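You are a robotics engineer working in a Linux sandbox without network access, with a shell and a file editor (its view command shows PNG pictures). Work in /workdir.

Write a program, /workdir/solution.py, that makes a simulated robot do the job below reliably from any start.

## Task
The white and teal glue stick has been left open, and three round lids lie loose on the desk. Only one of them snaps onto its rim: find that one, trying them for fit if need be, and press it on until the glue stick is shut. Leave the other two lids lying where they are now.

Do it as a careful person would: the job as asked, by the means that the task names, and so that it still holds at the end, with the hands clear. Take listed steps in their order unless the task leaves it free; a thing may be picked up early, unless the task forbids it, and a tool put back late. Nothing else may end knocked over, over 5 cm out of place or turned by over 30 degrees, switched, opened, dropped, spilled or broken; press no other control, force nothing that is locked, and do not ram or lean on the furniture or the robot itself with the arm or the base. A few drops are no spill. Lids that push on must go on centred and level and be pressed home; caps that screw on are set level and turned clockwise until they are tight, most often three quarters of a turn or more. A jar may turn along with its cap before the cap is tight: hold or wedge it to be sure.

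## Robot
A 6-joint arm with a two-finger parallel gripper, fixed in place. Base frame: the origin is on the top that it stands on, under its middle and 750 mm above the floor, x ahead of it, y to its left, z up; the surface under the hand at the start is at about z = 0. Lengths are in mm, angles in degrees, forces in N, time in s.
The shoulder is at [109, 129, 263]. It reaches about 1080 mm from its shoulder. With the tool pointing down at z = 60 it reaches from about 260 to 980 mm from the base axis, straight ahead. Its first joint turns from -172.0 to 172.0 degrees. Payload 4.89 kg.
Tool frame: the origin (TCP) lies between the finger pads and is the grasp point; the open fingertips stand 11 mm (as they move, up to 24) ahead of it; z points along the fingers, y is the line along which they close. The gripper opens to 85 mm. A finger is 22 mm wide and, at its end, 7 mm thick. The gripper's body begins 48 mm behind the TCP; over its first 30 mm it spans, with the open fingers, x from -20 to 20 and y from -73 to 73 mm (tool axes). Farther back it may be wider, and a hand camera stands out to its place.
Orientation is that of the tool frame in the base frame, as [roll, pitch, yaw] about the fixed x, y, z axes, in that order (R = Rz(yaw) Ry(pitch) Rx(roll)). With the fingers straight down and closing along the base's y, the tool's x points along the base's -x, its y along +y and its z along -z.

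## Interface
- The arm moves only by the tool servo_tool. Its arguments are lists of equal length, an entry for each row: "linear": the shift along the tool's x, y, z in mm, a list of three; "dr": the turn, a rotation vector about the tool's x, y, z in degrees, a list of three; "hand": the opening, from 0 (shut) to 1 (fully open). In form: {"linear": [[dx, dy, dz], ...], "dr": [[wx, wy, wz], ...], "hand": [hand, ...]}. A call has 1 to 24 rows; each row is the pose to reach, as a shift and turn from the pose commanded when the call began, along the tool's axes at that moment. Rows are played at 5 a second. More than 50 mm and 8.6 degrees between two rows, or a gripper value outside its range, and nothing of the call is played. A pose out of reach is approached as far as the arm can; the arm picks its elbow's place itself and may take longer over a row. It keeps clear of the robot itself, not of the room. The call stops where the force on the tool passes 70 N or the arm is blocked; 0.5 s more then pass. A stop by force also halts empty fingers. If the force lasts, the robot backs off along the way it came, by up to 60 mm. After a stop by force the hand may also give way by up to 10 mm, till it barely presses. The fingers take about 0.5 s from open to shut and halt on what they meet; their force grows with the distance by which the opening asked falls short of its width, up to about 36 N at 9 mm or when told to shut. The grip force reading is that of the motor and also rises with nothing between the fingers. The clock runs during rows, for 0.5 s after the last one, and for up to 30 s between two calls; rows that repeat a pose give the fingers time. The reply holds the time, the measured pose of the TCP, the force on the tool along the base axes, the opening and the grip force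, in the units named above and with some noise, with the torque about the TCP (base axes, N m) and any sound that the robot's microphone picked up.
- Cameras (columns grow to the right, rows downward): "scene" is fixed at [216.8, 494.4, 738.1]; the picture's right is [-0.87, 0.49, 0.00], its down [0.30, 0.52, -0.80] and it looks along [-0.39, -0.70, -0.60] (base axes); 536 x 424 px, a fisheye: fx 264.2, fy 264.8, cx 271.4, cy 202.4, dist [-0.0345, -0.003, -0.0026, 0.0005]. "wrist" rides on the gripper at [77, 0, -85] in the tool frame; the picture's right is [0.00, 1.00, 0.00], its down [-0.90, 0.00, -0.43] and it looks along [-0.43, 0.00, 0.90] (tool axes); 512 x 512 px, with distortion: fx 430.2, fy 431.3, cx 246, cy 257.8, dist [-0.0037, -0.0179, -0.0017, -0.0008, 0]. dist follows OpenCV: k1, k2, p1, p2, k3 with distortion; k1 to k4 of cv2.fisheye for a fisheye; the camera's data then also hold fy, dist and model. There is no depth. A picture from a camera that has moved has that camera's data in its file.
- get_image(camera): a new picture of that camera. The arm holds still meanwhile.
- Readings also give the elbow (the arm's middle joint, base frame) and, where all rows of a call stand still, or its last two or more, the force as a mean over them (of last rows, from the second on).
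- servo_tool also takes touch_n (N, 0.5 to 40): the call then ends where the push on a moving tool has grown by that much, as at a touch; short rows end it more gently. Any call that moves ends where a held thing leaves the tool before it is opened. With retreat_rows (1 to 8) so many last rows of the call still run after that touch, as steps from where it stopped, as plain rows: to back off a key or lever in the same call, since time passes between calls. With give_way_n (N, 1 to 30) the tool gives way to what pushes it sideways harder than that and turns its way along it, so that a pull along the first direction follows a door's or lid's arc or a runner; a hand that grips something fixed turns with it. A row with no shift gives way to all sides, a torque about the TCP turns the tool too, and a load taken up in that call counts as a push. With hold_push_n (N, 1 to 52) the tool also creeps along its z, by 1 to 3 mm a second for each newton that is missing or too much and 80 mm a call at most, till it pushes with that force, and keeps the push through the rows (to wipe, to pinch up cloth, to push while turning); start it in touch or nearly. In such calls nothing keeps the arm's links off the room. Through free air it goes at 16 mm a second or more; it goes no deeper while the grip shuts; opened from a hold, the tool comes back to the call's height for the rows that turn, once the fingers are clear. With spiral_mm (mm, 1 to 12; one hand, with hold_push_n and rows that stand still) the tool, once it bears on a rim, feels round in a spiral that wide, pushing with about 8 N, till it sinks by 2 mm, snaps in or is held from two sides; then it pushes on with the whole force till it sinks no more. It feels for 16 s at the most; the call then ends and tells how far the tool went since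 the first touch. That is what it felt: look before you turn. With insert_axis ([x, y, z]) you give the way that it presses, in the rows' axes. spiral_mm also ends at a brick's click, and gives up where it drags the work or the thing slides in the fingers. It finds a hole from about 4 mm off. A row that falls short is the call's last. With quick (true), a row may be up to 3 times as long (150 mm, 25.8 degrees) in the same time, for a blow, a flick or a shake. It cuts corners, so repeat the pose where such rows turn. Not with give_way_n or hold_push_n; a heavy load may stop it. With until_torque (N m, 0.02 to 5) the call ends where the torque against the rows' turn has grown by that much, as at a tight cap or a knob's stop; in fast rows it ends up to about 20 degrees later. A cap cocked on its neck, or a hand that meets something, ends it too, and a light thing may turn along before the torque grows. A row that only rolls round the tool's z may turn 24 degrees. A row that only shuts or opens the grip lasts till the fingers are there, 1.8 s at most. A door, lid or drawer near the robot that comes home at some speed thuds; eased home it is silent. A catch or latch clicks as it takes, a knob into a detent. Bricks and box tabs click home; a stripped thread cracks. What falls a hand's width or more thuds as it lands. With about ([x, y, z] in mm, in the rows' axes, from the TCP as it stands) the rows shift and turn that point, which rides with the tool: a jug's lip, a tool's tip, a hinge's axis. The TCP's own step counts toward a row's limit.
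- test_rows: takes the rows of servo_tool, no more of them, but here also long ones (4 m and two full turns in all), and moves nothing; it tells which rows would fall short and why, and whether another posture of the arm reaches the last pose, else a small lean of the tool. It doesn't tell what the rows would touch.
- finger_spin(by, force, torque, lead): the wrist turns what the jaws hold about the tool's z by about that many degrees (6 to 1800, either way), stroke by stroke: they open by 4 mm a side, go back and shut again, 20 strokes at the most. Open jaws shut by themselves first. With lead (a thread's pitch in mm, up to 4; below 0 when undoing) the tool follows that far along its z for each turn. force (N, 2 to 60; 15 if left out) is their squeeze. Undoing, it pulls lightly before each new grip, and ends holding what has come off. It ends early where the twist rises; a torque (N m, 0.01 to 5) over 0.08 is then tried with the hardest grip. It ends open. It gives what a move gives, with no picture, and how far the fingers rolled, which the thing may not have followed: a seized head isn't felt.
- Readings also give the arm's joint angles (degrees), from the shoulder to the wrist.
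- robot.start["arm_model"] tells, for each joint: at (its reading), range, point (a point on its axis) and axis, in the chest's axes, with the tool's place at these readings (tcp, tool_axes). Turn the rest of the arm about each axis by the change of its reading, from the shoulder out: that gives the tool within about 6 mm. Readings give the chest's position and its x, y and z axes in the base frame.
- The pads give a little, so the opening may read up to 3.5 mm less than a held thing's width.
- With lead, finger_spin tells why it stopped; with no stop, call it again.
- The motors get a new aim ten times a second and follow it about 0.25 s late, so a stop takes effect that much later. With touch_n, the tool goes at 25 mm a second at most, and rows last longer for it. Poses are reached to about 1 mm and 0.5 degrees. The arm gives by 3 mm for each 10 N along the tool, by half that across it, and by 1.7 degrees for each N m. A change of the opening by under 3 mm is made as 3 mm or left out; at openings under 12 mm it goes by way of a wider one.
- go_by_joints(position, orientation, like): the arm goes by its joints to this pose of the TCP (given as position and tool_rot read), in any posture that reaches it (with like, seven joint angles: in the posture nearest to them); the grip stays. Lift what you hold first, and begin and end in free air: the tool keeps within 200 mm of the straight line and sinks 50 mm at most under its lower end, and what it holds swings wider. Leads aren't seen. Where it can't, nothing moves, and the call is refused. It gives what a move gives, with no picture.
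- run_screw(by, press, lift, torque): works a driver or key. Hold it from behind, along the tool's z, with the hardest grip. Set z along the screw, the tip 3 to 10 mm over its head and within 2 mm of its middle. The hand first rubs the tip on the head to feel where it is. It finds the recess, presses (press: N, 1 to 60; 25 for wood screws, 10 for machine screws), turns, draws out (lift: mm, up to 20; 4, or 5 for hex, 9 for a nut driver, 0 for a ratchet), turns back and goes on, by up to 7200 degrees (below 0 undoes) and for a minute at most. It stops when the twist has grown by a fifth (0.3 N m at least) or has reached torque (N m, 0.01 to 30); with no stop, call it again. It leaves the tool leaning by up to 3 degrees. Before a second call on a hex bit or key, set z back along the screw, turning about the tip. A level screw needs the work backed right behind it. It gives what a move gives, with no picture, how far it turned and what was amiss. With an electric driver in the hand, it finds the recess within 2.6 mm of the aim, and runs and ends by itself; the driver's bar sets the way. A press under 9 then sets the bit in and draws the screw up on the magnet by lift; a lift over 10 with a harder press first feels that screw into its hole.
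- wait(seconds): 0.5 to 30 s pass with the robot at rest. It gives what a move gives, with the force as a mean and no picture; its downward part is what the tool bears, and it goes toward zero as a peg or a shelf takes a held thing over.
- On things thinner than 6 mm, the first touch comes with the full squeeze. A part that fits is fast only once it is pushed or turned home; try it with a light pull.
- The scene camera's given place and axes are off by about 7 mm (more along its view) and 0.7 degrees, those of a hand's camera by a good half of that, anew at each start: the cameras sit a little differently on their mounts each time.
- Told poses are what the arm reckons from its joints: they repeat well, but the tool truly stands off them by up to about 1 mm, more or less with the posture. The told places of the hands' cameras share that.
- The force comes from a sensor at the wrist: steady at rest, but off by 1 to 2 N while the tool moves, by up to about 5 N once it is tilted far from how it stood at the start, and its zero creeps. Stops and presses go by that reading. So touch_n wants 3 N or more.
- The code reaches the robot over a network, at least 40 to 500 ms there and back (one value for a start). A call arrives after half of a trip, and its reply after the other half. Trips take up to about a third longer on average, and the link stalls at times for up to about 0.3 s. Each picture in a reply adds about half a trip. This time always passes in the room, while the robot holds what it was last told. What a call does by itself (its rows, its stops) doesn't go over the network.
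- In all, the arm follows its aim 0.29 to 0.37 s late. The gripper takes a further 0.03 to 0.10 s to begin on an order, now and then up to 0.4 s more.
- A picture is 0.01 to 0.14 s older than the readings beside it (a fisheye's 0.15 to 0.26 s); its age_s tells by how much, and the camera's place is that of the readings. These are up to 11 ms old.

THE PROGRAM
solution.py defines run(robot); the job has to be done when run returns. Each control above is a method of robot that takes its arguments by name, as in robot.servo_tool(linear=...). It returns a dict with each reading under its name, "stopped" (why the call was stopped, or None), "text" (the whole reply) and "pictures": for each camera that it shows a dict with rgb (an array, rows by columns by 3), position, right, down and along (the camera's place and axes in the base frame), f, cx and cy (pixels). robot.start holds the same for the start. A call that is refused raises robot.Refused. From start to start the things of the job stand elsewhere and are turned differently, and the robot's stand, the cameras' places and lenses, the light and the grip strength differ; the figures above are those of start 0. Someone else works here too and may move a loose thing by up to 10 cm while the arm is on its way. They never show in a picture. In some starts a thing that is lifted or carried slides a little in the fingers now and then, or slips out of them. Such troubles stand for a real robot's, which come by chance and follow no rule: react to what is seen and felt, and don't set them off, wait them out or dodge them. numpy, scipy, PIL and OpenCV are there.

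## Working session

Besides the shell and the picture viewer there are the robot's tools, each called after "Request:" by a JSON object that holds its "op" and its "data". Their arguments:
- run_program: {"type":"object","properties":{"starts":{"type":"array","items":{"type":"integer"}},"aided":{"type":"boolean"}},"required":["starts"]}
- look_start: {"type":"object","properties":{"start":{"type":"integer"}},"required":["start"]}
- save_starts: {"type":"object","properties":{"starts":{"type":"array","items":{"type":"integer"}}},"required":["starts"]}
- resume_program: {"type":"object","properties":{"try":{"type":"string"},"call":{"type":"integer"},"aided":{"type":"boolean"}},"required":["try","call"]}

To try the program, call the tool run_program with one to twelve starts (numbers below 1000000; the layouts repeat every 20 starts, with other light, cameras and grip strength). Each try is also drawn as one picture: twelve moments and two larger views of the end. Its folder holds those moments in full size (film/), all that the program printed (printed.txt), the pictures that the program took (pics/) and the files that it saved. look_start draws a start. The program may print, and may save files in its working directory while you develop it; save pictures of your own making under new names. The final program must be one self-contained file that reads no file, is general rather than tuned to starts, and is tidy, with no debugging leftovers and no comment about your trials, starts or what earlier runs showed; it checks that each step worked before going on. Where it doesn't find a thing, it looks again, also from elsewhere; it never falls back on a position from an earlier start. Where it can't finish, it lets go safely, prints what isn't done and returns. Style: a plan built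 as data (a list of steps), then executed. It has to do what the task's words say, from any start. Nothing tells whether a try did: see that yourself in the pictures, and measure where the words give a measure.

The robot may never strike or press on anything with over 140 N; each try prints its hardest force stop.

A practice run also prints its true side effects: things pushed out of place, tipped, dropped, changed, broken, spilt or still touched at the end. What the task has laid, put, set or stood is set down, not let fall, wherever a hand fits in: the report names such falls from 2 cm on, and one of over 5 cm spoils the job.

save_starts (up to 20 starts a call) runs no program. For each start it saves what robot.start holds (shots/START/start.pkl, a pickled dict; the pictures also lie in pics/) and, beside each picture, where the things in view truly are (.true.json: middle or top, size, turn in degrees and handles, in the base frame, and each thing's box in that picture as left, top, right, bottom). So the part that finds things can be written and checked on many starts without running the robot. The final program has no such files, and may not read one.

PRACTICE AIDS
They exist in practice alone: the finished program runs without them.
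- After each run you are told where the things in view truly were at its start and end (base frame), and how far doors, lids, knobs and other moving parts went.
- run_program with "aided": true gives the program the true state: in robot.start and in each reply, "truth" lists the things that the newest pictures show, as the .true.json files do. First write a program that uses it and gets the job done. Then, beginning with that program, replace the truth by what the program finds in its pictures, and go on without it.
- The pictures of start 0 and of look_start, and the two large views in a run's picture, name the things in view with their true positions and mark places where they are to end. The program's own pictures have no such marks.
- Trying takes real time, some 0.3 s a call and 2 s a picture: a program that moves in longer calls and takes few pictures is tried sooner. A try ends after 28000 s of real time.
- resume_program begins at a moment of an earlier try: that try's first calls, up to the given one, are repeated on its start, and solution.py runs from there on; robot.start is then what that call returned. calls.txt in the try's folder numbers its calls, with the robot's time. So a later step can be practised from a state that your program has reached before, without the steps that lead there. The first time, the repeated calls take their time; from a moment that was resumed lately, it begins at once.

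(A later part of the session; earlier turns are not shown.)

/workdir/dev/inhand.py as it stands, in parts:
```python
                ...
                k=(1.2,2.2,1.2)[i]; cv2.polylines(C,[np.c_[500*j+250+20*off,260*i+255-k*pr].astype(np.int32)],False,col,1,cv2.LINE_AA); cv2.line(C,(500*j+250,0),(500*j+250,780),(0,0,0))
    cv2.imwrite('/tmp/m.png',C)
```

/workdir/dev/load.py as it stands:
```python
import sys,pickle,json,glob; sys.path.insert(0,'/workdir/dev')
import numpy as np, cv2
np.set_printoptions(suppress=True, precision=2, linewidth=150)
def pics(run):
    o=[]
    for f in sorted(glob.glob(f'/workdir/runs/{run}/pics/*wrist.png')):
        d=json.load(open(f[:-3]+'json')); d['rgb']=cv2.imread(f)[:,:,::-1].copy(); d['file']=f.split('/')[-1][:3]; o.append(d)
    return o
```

Request:
{"op": "run_program", "data": {"starts": [100,101,102,103,104,105,106,107,108,109]}}

```text
start 100: the program ran to its end; ended at 61 s after 40 calls; force stops 0; side effects: none; picture: runs/025_start100/film.png
truly, at the start (base frame, mm): glue stick middle [484.0, 51.0, 41.0], turned 126.0 degrees; glue stick cap middle [570.0, 10.0, 18.0], turned 0.0 degrees; lid middle [670.0, 98.0, 8.0], turned 0.0 degrees; self-adhesive button middle [475.0, 271.0, 4.0], turned 20.0 degrees; short piece of twine middle [463.0, 291.0, 3.0]; heart sticker middle [500.0, 303.0, 2.0], turned 0.0 degrees; long piece of twine middle [580.0, 328.0, 5.0]; scrapbook page middle [520.0, 346.0, 2.0], turned -5.0 degrees; ticket booth sticker middle [631.0, 333.0, 6.0], turned 0.0 degrees
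truly, at the end (base frame, mm): glue stick middle [484.0, 51.0, 41.0], turned 126.0 degrees; glue stick cap middle [484.0, 51.0, 80.0], turned 6.0 degrees; lid middle [670.0, 98.0, 8.0], turned 0.0 degrees; self-adhesive button middle [475.0, 271.0, 4.0], turned 20.0 degrees; short piece of twine middle [463.0, 291.0, 3.0]; heart sticker middle [500.0, 303.0, 2.0], turned 0.0 degrees; long piece of twine middle [580.0, 328.0, 5.0]; scrapbook page middle [520.0, 346.0, 2.0], turned -5.0 degrees; ticket booth sticker middle [631.0, 333.0, 6.0], turned 0.0 degrees
The glue stick is shut.

start 101: the program ran to its end; ended at 65 s after 40 calls; force stops 0; side effects: none; picture: runs/025_start101/film.png
truly, at the start (base frame, mm): glue stick middle [552.0, -469.0, 41.0], turned 135.0 degrees; self-adhesive button middle [109.0, -492.0, 4.0], turned 155.0 degrees; lid middle [270.0, -313.0, 8.0], turned 135.0 degrees; short piece of twine middle [103.0, -515.0, 3.0]; heart sticker middle [69.0, -497.0, 2.0], turned 135.0 degrees; film strip paper middle [316.0, -660.0, 0.0], its own corners [[341.0, -646.0, 0.0], [310.0, -631.0, 0.0], [291.0, -673.0, 0.0], [321.0, -688.0, 0.0]], 100% lying open; glue stick cap middle [226.0, -240.0, 18.0], turned 135.0 degrees; brown tape roll middle [211.0, -688.0, 3.0], turned 135.0 degrees; paper camera middle [332.0, -675.0, 2.0], its own corners [[360.0, -678.0, 2.0], [349.0, -652.0, 2.0], [303.0, -672.0, 2.0], [314.0, -698.0, 3.0]], 100% lying open; paper clock face middle [333.0, -680.0, 1.0], its own corners [[353.0, -679.0, 1.0], [332.0, -659.0, 1.0], [313.0, -680.0, 2.0], [334.0, -701.0, 2.0]], 100% lying open; paper pennant middle [333.0, -681.0, 2.0], its own corners [[342.0, -671.0, 2.0], [341.0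, -671.0, 2.0], [312.0, -685.0, 3.0], [337.0, -696.0, 2.0]], 100% lying open; paper film frame middle [300.0, -698.0, 3.0], its own corners [[314.0, -692.0, 2.0], [299.0, -682.0, 2.0], [286.0, -705.0, 3.0], [302.0, -714.0, 3.0]], 100% lying open; black paper offcut middle [368.0, -673.0, 0.0], its own corners [[401.0, -649.0, 0.0], [348.0, -643.0, 0.0], [333.0, -692.0, 0.0], [390.0, -709.0, 0.0]], 100% lying open; small paper flag middle [367.0, -684.0, 2.0], its own corners [[368.0, -679.0, 2.0], [367.0, -678.0, 2.0], [360.0, -681.0, 2.0], [375.0, -696.0, 2.0]], 100% lying open; round paper tag middle [320.0, -712.0, 3.0], its own corners [[347.0, -711.0, 2.0], [318.0, -682.0, 3.0], [292.0, -712.0, 4.0], [321.0, -741.0, 3.0]], 100% lying open; long piece of twine middle [-6.0, -458.0, 5.0]
truly, at the end (base frame, mm): glue stick middle [551.0, -468.0, 41.0], turned 135.0 degrees; glue stick cap middle [551.0, -468.0, 80.0], turned 146.0 degrees; lid middle [532.0, -546.0, 8.0], turned 135.0 degrees; paper camera middle [332.0, -675.0, 2.0], its own corners [[360.0, -678.0, 2.0], [349.0, -652.0, 2.0], [303.0, -672.0, 2.0], [314.0, -698.0, 3.0]], 100% lying open; paper clock face middle [333.0, -680.0, 1.0], its own corners [[353.0, -679.0, 1.0], [332.0, -659.0, 1.0], [313.0, -680.0, 2.0], [334.0, -701.0, 2.0]], 100% lying open; film strip paper middle [316.0, -660.0, 0.0], its own corners [[341.0, -646.0, 0.0], [310.0, -631.0, 0.0], [291.0, -673.0, 0.0], [321.0, -688.0, 0.0]], 100% lying open; lid middle [270.0, -313.0, 8.0], turned 135.0 degrees; sheet of clear wrapping film middle [346.0, -723.0, 1.0], its own corners [[435.0, -743.0, 0.0], [351.0, -631.0, 0.0], [254.0, -701.0, 2.0], [344.0, -815.0, 3.0]], 100% lying open; backing card middle [342.0, -722.0, 2.0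], its own corners [[425.0, -739.0, 1.0], [345.0, -639.0, 1.0], [259.0, -703.0, 3.0], [339.0, -807.0, 4.0]], 100% lying open; round paper tag middle [320.0, -712.0, 3.0], its own corners [[347.0, -711.0, 2.0], [318.0, -682.0, 3.0], [292.0, -712.0, 4.0], [321.0, -741.0, 3.0]], 100% lying open; paper film frame middle [300.0, -698.0, 3.0], its own corners [[314.0, -692.0, 2.0], [299.0, -682.0, 2.0], [286.0, -705.0, 3.0], [302.0, -714.0, 3.0]], 100% lying open; brown tape roll middle [211.0, -688.0, 3.0], turned 135.0 degrees
The glue stick is shut.

start 102: the program ran to its end; ended at 64 s after 40 calls; force stops 0; side effects: none; picture: runs/025_start102/film.png
truly, at the start (base frame, mm): glue stick middle [458.0, 5.0, 41.0], turned 156.0 degrees; glue stick cap middle [570.0, 10.0, 18.0], turned 0.0 degrees; lid middle [670.0, -72.0, 8.0], turned 0.0 degrees
truly, at the end (base frame, mm): glue stick middle [457.0, 5.0, 41.0], turned 156.0 degrees; glue stick cap middle [457.0, 5.0, 80.0], turned 0.0 degrees; lid middle [670.0, -72.0, 8.0], turned 0.0 degrees; scrapbook page middle [520.0, 346.0, 2.0], turned -5.0 degrees
The glue stick is shut.

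start 103: the program ran to its end; ended at 70 s after 38 calls; force stops 0; side effects: none; picture: runs/025_start103/film.png
truly, at the start (base frame, mm): glue stick middle [334.0, -62.0, 41.0], turned -20.0 degrees; star sticker middle [450.0, 453.0, 3.0], turned 0.0 degrees; short piece of twine middle [463.0, 291.0, 3.0]; heart sticker middle [500.0, 303.0, 2.0], turned 0.0 degrees; self-adhesive button middle [475.0, 271.0, 4.0], turned 20.0 degrees; scrapbook page middle [520.0, 346.0, 2.0], turned -5.0 degrees; long piece of twine middle [580.0, 328.0, 5.0]; brown tape roll middle [264.0, 337.0, 3.0], turned 0.0 degrees; ticket booth sticker middle [631.0, 333.0, 6.0], turned 0.0 degrees; checked paper scrap middle [470.0, 562.0, 0.0], its own corners [[425.0, 551.0, 0.0], [509.0, 538.0, 0.0], [515.0, 573.0, 0.0], [431.0, 586.0, 0.0]], 100% lying open; thin tape roll middle [243.0, 417.0, 3.0], turned 0.0 degrees; dotted paper scrap middle [375.0, 600.0, 0.0], its own corners [[331.0, 568.0, 0.0], [428.0, 593.0, 0.0], [419.0, 632.0, 0.0], [322.0, 607.0, 0.0]], 100% lying open; fairground print paper scrap middle [600.0, 578.0, 0.0], its own corners [[543.0, 548.0, 0.0], [662.0, 563.0, 0.0], [657.0, 608.0, 0.0], [538.0, 593.0, 0.0]], 100% lying open; grey paper offcut middle [223.0, 521.0, 0.0], its own corners [[189.0, 468.0, 0.0], [265.0, 507.0, 0.0], [269.0, 547.0, 0.0], [173.0, 556.0, 0.0]], 100% lying open; button dish middle [470.0, 655.0, 12.0], turned 0.0 degrees; word print paper scrap middle [655.0, 590.0, 1.0], its own corners [[617.0, 591.0, 1.0], [681.0, 562.0, 0.0], [693.0, 589.0, 0.0], [629.0, 618.0, 1.0]], 100% lying open
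truly, at the end (base frame, mm): glue stick middle [334.0, -62.0, 41.0], turned -20.0 degrees; glue stick cap middle [334.0, -62.0, 80.0], turned -13.0 degrees; lid middle [169.0, 10.0, 8.0], turned 0.0 degrees; lid middle [519.0, 30.0, 8.0], turned 0.0 degrees; white tape roll middle [132.0, 244.0, 7.0], turned 0.0 degrees; backing card middle [148.0, 269.0, 2.0], its own corners [[77.0, 222.0, 1.0], [204.0, 208.0, 1.0], [220.0, 314.0, 3.0], [89.0, 331.0, 4.0]], 100% lying open; brown tape roll middle [264.0, 337.0, 3.0], turned 0.0 degrees
The glue stick is shut.

start 104: the program ran to its end; ended at 56 s after 37 calls; force stops 0; side effects: none; picture: runs/025_start104/film.png
truly, at the start (base frame, mm): glue stick middle [544.0, 51.0, 41.0], turned -166.0 degrees; star sticker middle [450.0, 453.0, 3.0], turned 0.0 degrees; wide white paper strip middle [259.0, 476.0, 4.0], its own corners [[227.0, 456.0, 6.0], [239.0, 445.0, 8.0], [281.0, 505.0, 1.0], [227.0, 456.0, 6.0]], 100% lying open; small black paper scrap middle [286.0, 502.0, 0.0], its own corners [[279.0, 489.0, 0.0], [299.0, 499.0, 0.0], [294.0, 515.0, 0.0], [273.0, 503.0, 0.0]], 100% lying open; narrow white paper strip middle [250.0, 472.0, 5.0], its own corners [[222.0, 443.0, 9.0], [284.0, 492.0, 4.0], [279.0, 502.0, 1.0], [216.0, 451.0, 7.0]], 100% lying open; thin tape roll middle [243.0, 417.0, 3.0], turned 0.0 degrees; brown tape roll middle [264.0, 337.0, 3.0], turned 0.0 degrees; short piece of twine middle [463.0, 291.0, 3.0]; scalloped paper offcut middle [241.0, 480.0, 3.0], its own corners [[197.0, 428.0, 9.0], [295.0, 507.0, 3.0], [286.0, 520.0, 0.0], [191.0, 466.0, 2.0]], 100% lying open; heart sticker middle [500.0, 303.0, 2.0], turned 0.0 degrees; self-adhesive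 button middle [475.0, 271.0, 4.0], turned 20.0 degrees; checked paper scrap middle [470.0, 562.0, 0.0], its own corners [[425.0, 551.0, 0.0], [509.0, 538.0, 0.0], [515.0, 573.0, 0.0], [431.0, 586.0, 0.0]], 100% lying open; dotted paper scrap middle [375.0, 600.0, 0.0], its own corners [[331.0, 568.0, 0.0], [428.0, 593.0, 0.0], [419.0, 632.0, 0.0], [322.0, 607.0, 0.0]], 100% lying open; grey paper offcut middle [223.0, 521.0, 0.0], its own corners [[189.0, 468.0, 0.0], [265.0, 507.0, 0.0], [269.0, 547.0, 0.0], [173.0, 556.0, 0.0]], 100% lying open; scrapbook page middle [520.0, 346.0, 2.0], turned -5.0 degrees; long piece of twine middle [580.0, 328.0, 5.0]
truly, at the end (base frame, mm): glue stick middle [544.0, 51.0, 41.0], turned -166.0 degrees; glue stick cap middle [544.0, 51.0, 80.0], turned 45.0 degrees; lid middle [721.0, 30.0, 8.0], turned 0.0 degrees; lid middle [371.0, 10.0, 8.0], turned 0.0 degrees; self-adhesive button middle [475.0, 271.0, 4.0], turned 20.0 degrees; short piece of twine middle [463.0, 291.0, 3.0]; heart sticker middle [500.0, 303.0, 2.0], turned 0.0 degrees; long piece of twine middle [580.0, 328.0, 5.0]; scrapbook page middle [520.0, 346.0, 2.0], turned -5.0 degrees; ticket booth sticker middle [631.0, 333.0, 6.0], turned 0.0 degrees; self-adhesive button middle [835.0, 320.0, 3.0], turned 0.0 degrees; brown tape roll middle [264.0, 337.0, 3.0], turned 0.0 degrees; star sticker middle [450.0, 453.0, 3.0], turned 0.0 degrees
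The glue stick is shut.

start 105: the program ran to its end; ended at 60 s after 36 calls; force stops 0; side effects: none; picture: runs/025_start105/film.png
truly, at the start (base frame, mm): glue stick middle [376.0, 110.0, 41.0], turned -97.0 degrees; short piece of twine middle [413.0, 291.0, 3.0]; self-adhesive button middle [425.0, 271.0, 4.0], turned 20.0 degrees; heart sticker middle [450.0, 303.0, 2.0], turned 0.0 degrees; brown tape roll middle [214.0, 337.0, 3.0], turned 0.0 degrees; star sticker middle [400.0, 453.0, 3.0], turned 0.0 degrees; scrapbook page middle [470.0, 346.0, 2.0], turned -5.0 degrees; long piece of twine middle [530.0, 328.0, 5.0]; thin tape roll middle [193.0, 417.0, 3.0], turned 0.0 degrees; film strip paper middle [160.0, 243.0, 0.0], its own corners [[152.0, 216.0, 0.0], [184.0, 227.0, 0.0], [169.0, 270.0, 0.0], [136.0, 260.0, 0.0]], 100% lying open; paper camera middle [138.0, 243.0, 2.0], its own corners [[116.0, 225.0, 2.0], [142.0, 214.0, 2.0], [160.0, 261.0, 2.0], [135.0, 272.0, 3.0]], 100% lying open; ticket booth sticker middle [581.0, 333.0, 6.0], turned 0.0 degrees; wide white paper strip middle [209.0, 476.0, 4.0], its own corners [[177.0, 456.0, 6.0], [189.0, 445.0, 8.0], [231.0, 505.0, 1.0], [177.0, 456.0, 6.0]], 100% lying open; narrow white paper strip middle [200.0, 472.0, 5.0], its own corners [[172.0, 443.0, 9.0], [234.0, 492.0, 4.0], [229.0, 502.0, 1.0], [166.0, 451.0, 7.0]], 100% lying open; round paper tag middle [121.0, 277.0, 3.0], its own corners [[102.0, 257.0, 2.0], [142.0, 257.0, 3.0], [140.0, 297.0, 4.0], [99.0, 297.0, 3.0]], 100% lying open; dotted paper offcut middle [133.0, 381.0, 3.0], its own corners [[117.0, 355.0, 3.0], [162.0, 371.0, 3.0], [149.0, 407.0, 3.0], [104.0, 390.0, 3.0]], 100% lying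 open
truly, at the end (base frame, mm): glue stick middle [375.0, 110.0, 41.0], turned -97.0 degrees; glue stick cap middle [375.0, 110.0, 80.0], turned 18.0 degrees; lid middle [270.0, 40.0, 8.0], turned 0.0 degrees; self-adhesive button middle [425.0, 271.0, 4.0], turned 20.0 degrees; short piece of twine middle [413.0, 291.0, 3.0]; heart sticker middle [450.0, 303.0, 2.0], turned 0.0 degrees; lid middle [620.0, 60.0, 8.0], turned 0.0 degrees; film strip paper middle [160.0, 243.0, 0.0], its own corners [[152.0, 216.0, 0.0], [184.0, 227.0, 0.0], [169.0, 270.0, 0.0], [136.0, 260.0, 0.0]], 100% lying open; long piece of twine middle [530.0, 328.0, 5.0]; scrapbook page middle [470.0, 346.0, 2.0], turned -5.0 degrees; paper camera middle [138.0, 243.0, 2.0], its own corners [[116.0, 225.0, 2.0], [142.0, 214.0, 2.0], [160.0, 261.0, 2.0], [135.0, 272.0, 3.0]], 100% lying open; brown tape roll middle [214.0, 337.0, 3.0], turned 0.0 degrees; black paper offcut middle [114.0, 216.0, 0.0], its own corners [[107.0, 175.0, 0.0], [149.0, 208.0, 0.0], [125.0, 254.0, 0.0], [73.0, 226.0, 0.0]], 100% lying open; ticket booth sticker middle [581.0, 333.0, 6.0], turned 0.0 degrees; round paper tag middle [121.0, 277.0, 3.0], its own corners [[102.0, 257.0, 2.0], [142.0, 257.0, 3.0], [140.0, 297.0, 4.0], [99.0, 297.0, 3.0]], 100% lying open; seat ticket middle [89.0, 242.0, 2.0], its own corners [[67.0, 230.0, 2.0], [114.0, 235.0, 2.0], [111.0, 252.0, 2.0], [64.0, 251.0, 2.0]], 100% lying open
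The glue stick is shut.

start 106: the program ran to its end; ended at 66 s after 48 calls; force stops 0; side effects: none; picture: runs/025_start106/film.png
truly, at the start (base frame, mm): glue stick middle [586.0, 63.0, 41.0], turned 2.0 degrees; lid middle [514.0, 10.0, 8.0], turned 0.0 degrees; glue stick cap middle [570.0, 10.0, 18.0], turned 0.0 degrees
truly, at the end (base frame, mm): glue stick middle [584.0, 62.0, 41.0], turned 4.0 degrees; glue stick cap middle [584.0, 62.0, 80.0], turned -19.0 degrees; lid middle [514.0, 10.0, 8.0], turned 0.0 degrees; self-adhesive button middle [475.0, 271.0, 4.0], turned 20.0 degrees; heart sticker middle [500.0, 303.0, 2.0], turned 0.0 degrees; short piece of twine middle [463.0, 291.0, 3.0]; long piece of twine middle [580.0, 328.0, 5.0]; ticket booth sticker middle [631.0, 333.0, 6.0], turned 0.0 degrees; scrapbook page middle [520.0, 346.0, 2.0], turned -5.0 degrees; lid middle [864.0, 30.0, 8.0], turned 0.0 degrees; self-adhesive button middle [835.0, 320.0, 3.0], turned 0.0 degrees; self-adhesive button middle [885.0, 325.0, 3.0], turned 25.0 degrees; star sticker middle [450.0, 453.0, 3.0], turned 0.0 degrees
The glue stick is shut.

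start 107: the program ran to its end; ended at 74 s after 39 calls; force stops 0; side effects: none; picture: runs/025_start107/film.png
truly, at the start (base frame, mm): glue stick middle [475.0, 99.0, 41.0], turned 33.0 degrees; left wall lamp head middle [80.0, 617.0, 473.0], turned to 0.0 degrees (shut -35.0, open 35.0); small black paper scrap middle [286.0, 502.0, 0.0], its own corners [[279.0, 489.0, 0.0], [299.0, 499.0, 0.0], [294.0, 515.0, 0.0], [273.0, 503.0, 0.0]], 100% lying open; star sticker middle [450.0, 453.0, 3.0], turned 0.0 degrees; wide white paper strip middle [259.0, 476.0, 4.0], its own corners [[227.0, 456.0, 6.0], [239.0, 445.0, 8.0], [281.0, 505.0, 1.0], [227.0, 456.0, 6.0]], 100% lying open; narrow white paper strip middle [250.0, 472.0, 5.0], its own corners [[222.0, 443.0, 9.0], [284.0, 492.0, 4.0], [279.0, 502.0, 1.0], [216.0, 451.0, 7.0]], 100% lying open; dotted paper scrap middle [375.0, 600.0, 0.0], its own corners [[331.0, 568.0, 0.0], [428.0, 593.0, 0.0], [419.0, 632.0, 0.0], [322.0, 607.0, 0.0]], 100% lying open; scalloped paper offcut middle [241.0, 480.0, 3.0], its own corners [[197.0, 428.0, 9.0], [295.0, 507.0, 3.0], [286.0, 520.0, 0.0], [191.0, 466.0, 2.0]], 100% lying open; checked paper scrap middle [470.0, 562.0, 0.0], its own corners [[425.0, 551.0, 0.0], [509.0, 538.0, 0.0], [515.0, 573.0, 0.0], [431.0, 586.0, 0.0]], 100% lying open; thin tape roll middle [243.0, 417.0, 3.0], turned 0.0 degrees; spotted paper offcut middle [214.0, 507.0, 1.0], its own corners [[200.0, 485.0, 1.0], [245.0, 510.0, 1.0], [245.0, 510.0, 1.0], [215.0, 537.0, 1.0]], 100% lying open; grey paper offcut middle [223.0, 521.0, 0.0], its own corners [[189.0, 468.0, 0.0], [265.0, 507.0, 0.0], [269.0, 547.0, 0.0], [173.0, 556.0, 0.0]], 100% lying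 open; small plain button middle [456.0, 649.0, 10.0], turned 60.0 degrees; small plain button middle [476.0, 641.0, 10.0], turned 90.0 degrees; brown tape roll middle [264.0, 337.0, 3.0], turned 0.0 degrees; button dish middle [470.0, 655.0, 12.0], turned 0.0 degrees
truly, at the end (base frame, mm): glue stick middle [475.0, 99.0, 41.0], turned 33.0 degrees; glue stick cap middle [475.0, 99.0, 80.0], turned 13.0 degrees; self-adhesive button middle [475.0, 271.0, 4.0], turned 20.0 degrees; lid middle [320.0, -94.0, 8.0], turned 0.0 degrees; long piece of twine middle [580.0, 328.0, 5.0]; lid middle [670.0, -74.0, 8.0], turned 0.0 degrees; scrapbook page middle [520.0, 346.0, 2.0], turned -5.0 degrees; ticket booth sticker middle [631.0, 333.0, 6.0], turned 0.0 degrees; brown tape roll middle [264.0, 337.0, 3.0], turned 0.0 degrees; backing card middle [148.0, 269.0, 2.0], its own corners [[77.0, 222.0, 1.0], [204.0, 208.0, 1.0], [220.0, 314.0, 3.0], [89.0, 331.0, 4.0]], 100% lying open; white tape roll middle [132.0, 244.0, 7.0], turned 0.0 degrees; thin tape roll middle [243.0, 417.0, 3.0], turned 0.0 degrees
truly, parts that move: left wall lamp head turns from -35 (shut) to 35 (open) degrees: 0 at the start, 0 to 0 on the way, 0 at the end
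The glue stick is shut.

start 108: the program ran to its end; ended at 63 s after 42 calls; force stops 0; side effects: none; picture: runs/025_start108/film.png
truly, at the start (base frame, mm): glue stick middle [567.0, -70.0, 41.0], turned 43.0 degrees; glue stick cap middle [570.0, 10.0, 18.0], turned 0.0 degrees; self-adhesive button middle [475.0, 271.0, 4.0], turned 20.0 degrees; lid middle [320.0, -26.0, 8.0], turned 0.0 degrees; short piece of twine middle [463.0, 291.0, 3.0]; heart sticker middle [500.0, 303.0, 2.0], turned 0.0 degrees; long piece of twine middle [580.0, 328.0, 5.0]; scrapbook page middle [520.0, 346.0, 2.0], turned -5.0 degrees; lid middle [670.0, -6.0, 8.0], turned 0.0 degrees; brown tape roll middle [264.0, 337.0, 3.0], turned 0.0 degrees
truly, at the end (base frame, mm): glue stick middle [567.0, -70.0, 41.0], turned 43.0 degrees; glue stick cap middle [567.0, -70.0, 80.0], turned 40.0 degrees; lid middle [670.0, -6.0, 8.0], turned 0.0 degrees; lid middle [320.0, -26.0, 8.0], turned 0.0 degrees; scrapbook page middle [520.0, 346.0, 2.0], turned -5.0 degrees
The glue stick is shut.

start 109: the program ran to its end; ended at 56 s after 40 calls; force stops 0; side effects: none; picture: runs/025_start109/film.png
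truly, at the start (base frame, mm): glue stick middle [355.0, -53.0, 41.0], turned 45.0 degrees; glue stick cap middle [520.0, 10.0, 18.0], turned 0.0 degrees; lid middle [620.0, -32.0, 8.0], turned 0.0 degrees; lid middle [270.0, -52.0, 8.0], turned 0.0 degrees; self-adhesive button middle [425.0, 271.0, 4.0], turned 20.0 degrees
truly, at the end (base frame, mm): glue stick middle [355.0, -53.0, 41.0], turned 45.0 degrees; glue stick cap middle [355.0, -53.0, 80.0], turned -11.0 degrees; lid middle [270.0, -52.0, 8.0], turned 0.0 degrees; lid middle [620.0, -32.0, 8.0], turned 0.0 degrees; film strip paper middle [160.0, 243.0, 0.0], its own corners [[152.0, 216.0, 0.0], [184.0, 227.0, 0.0], [169.0, 270.0, 0.0], [136.0, 260.0, 0.0]], 100% lying open; black paper offcut middle [114.0, 216.0, 0.0], its own corners [[107.0, 175.0, 0.0], [149.0, 208.0, 0.0], [125.0, 254.0, 0.0], [73.0, 226.0, 0.0]], 100% lying open; paper camera middle [138.0, 243.0, 2.0], its own corners [[116.0, 225.0, 2.0], [142.0, 214.0, 2.0], [160.0, 261.0, 2.0], [135.0, 272.0, 3.0]], 100% lying open; seat ticket middle [89.0, 242.0, 2.0], its own corners [[67.0, 230.0, 2.0], [114.0, 235.0, 2.0], [111.0, 252.0, 2.0], [64.0, 251.0, 2.0]], 100% lying open; white tape roll middle [82.0, 244.0, 7.0], turned 0.0 degrees; paper ticket middle [81.0, 245.0, 2.0], its own corners [[73.0, 226.0, 2.0], [103.0, 245.0, 2.0], [90.0, 264.0, 3.0], [60.0, 244.0, 2.0]], 100% lying open; round paper tag middle [121.0, 277.0, 3.0], its own corners [[102.0, 257.0, 2.0], [142.0, 257.0, 3.0], [140.0, 297.0, 4.0], [99.0, 297.0, 3.0]], 100% lying open; starry paper card middle [74.0, 238.0, 1.0], its own corners [[39.0, 217.0, 1.0], [114.0, 212.0, 1.0], [109.0, 260.0, 2.0], [34.0, 262.0, 2.0]], 100% lying open; backing card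 middle [98.0, 269.0, 2.0], its own corners [[27.0, 222.0, 1.0], [154.0, 208.0, 1.0], [170.0, 314.0, 3.0], [39.0, 331.0, 4.0]], 100% lying open; sheet of clear wrapping film middle [94.0, 267.0, 1.0], its own corners [[17.0, 218.0, 0.0], [156.0, 198.0, 0.0], [175.0, 316.0, 2.0], [30.0, 334.0, 3.0]], 100% lying open; brown tape roll middle [214.0, 337.0, 3.0], turned 0.0 degrees
The glue stick is shut.
```

```bash
cd /workdir; cat > dev/ends.py <<'EOF'
import sys; sys.path.insert(0,'/workdir/dev')
from load import *
runs=sorted(sum([glob.glob(f'/workdir/runs/{p}_start*') for p in sys.argv[1:]],[]))
ims=[]
for r in runs:
    im=pics(r.split('/')[-1])[-1]['rgb'][130:370,136:356].copy(); cv2.putText(im,r.split('start')[-1],(3,18),0,0.6,(255,0,0),2); ims.append(im)
n=5 if len(ims)<=10 else 6
while len(ims)%n: ims.append(ims[0]*0)
cv2.imwrite('/tmp/m.png',np.vstack([np.hstack(ims[i:i+n]) for i in range(0,len(ims),n)])[:,:,::-1])
EOF
python3 dev/ends.py 025
```

```text
(no output)
```

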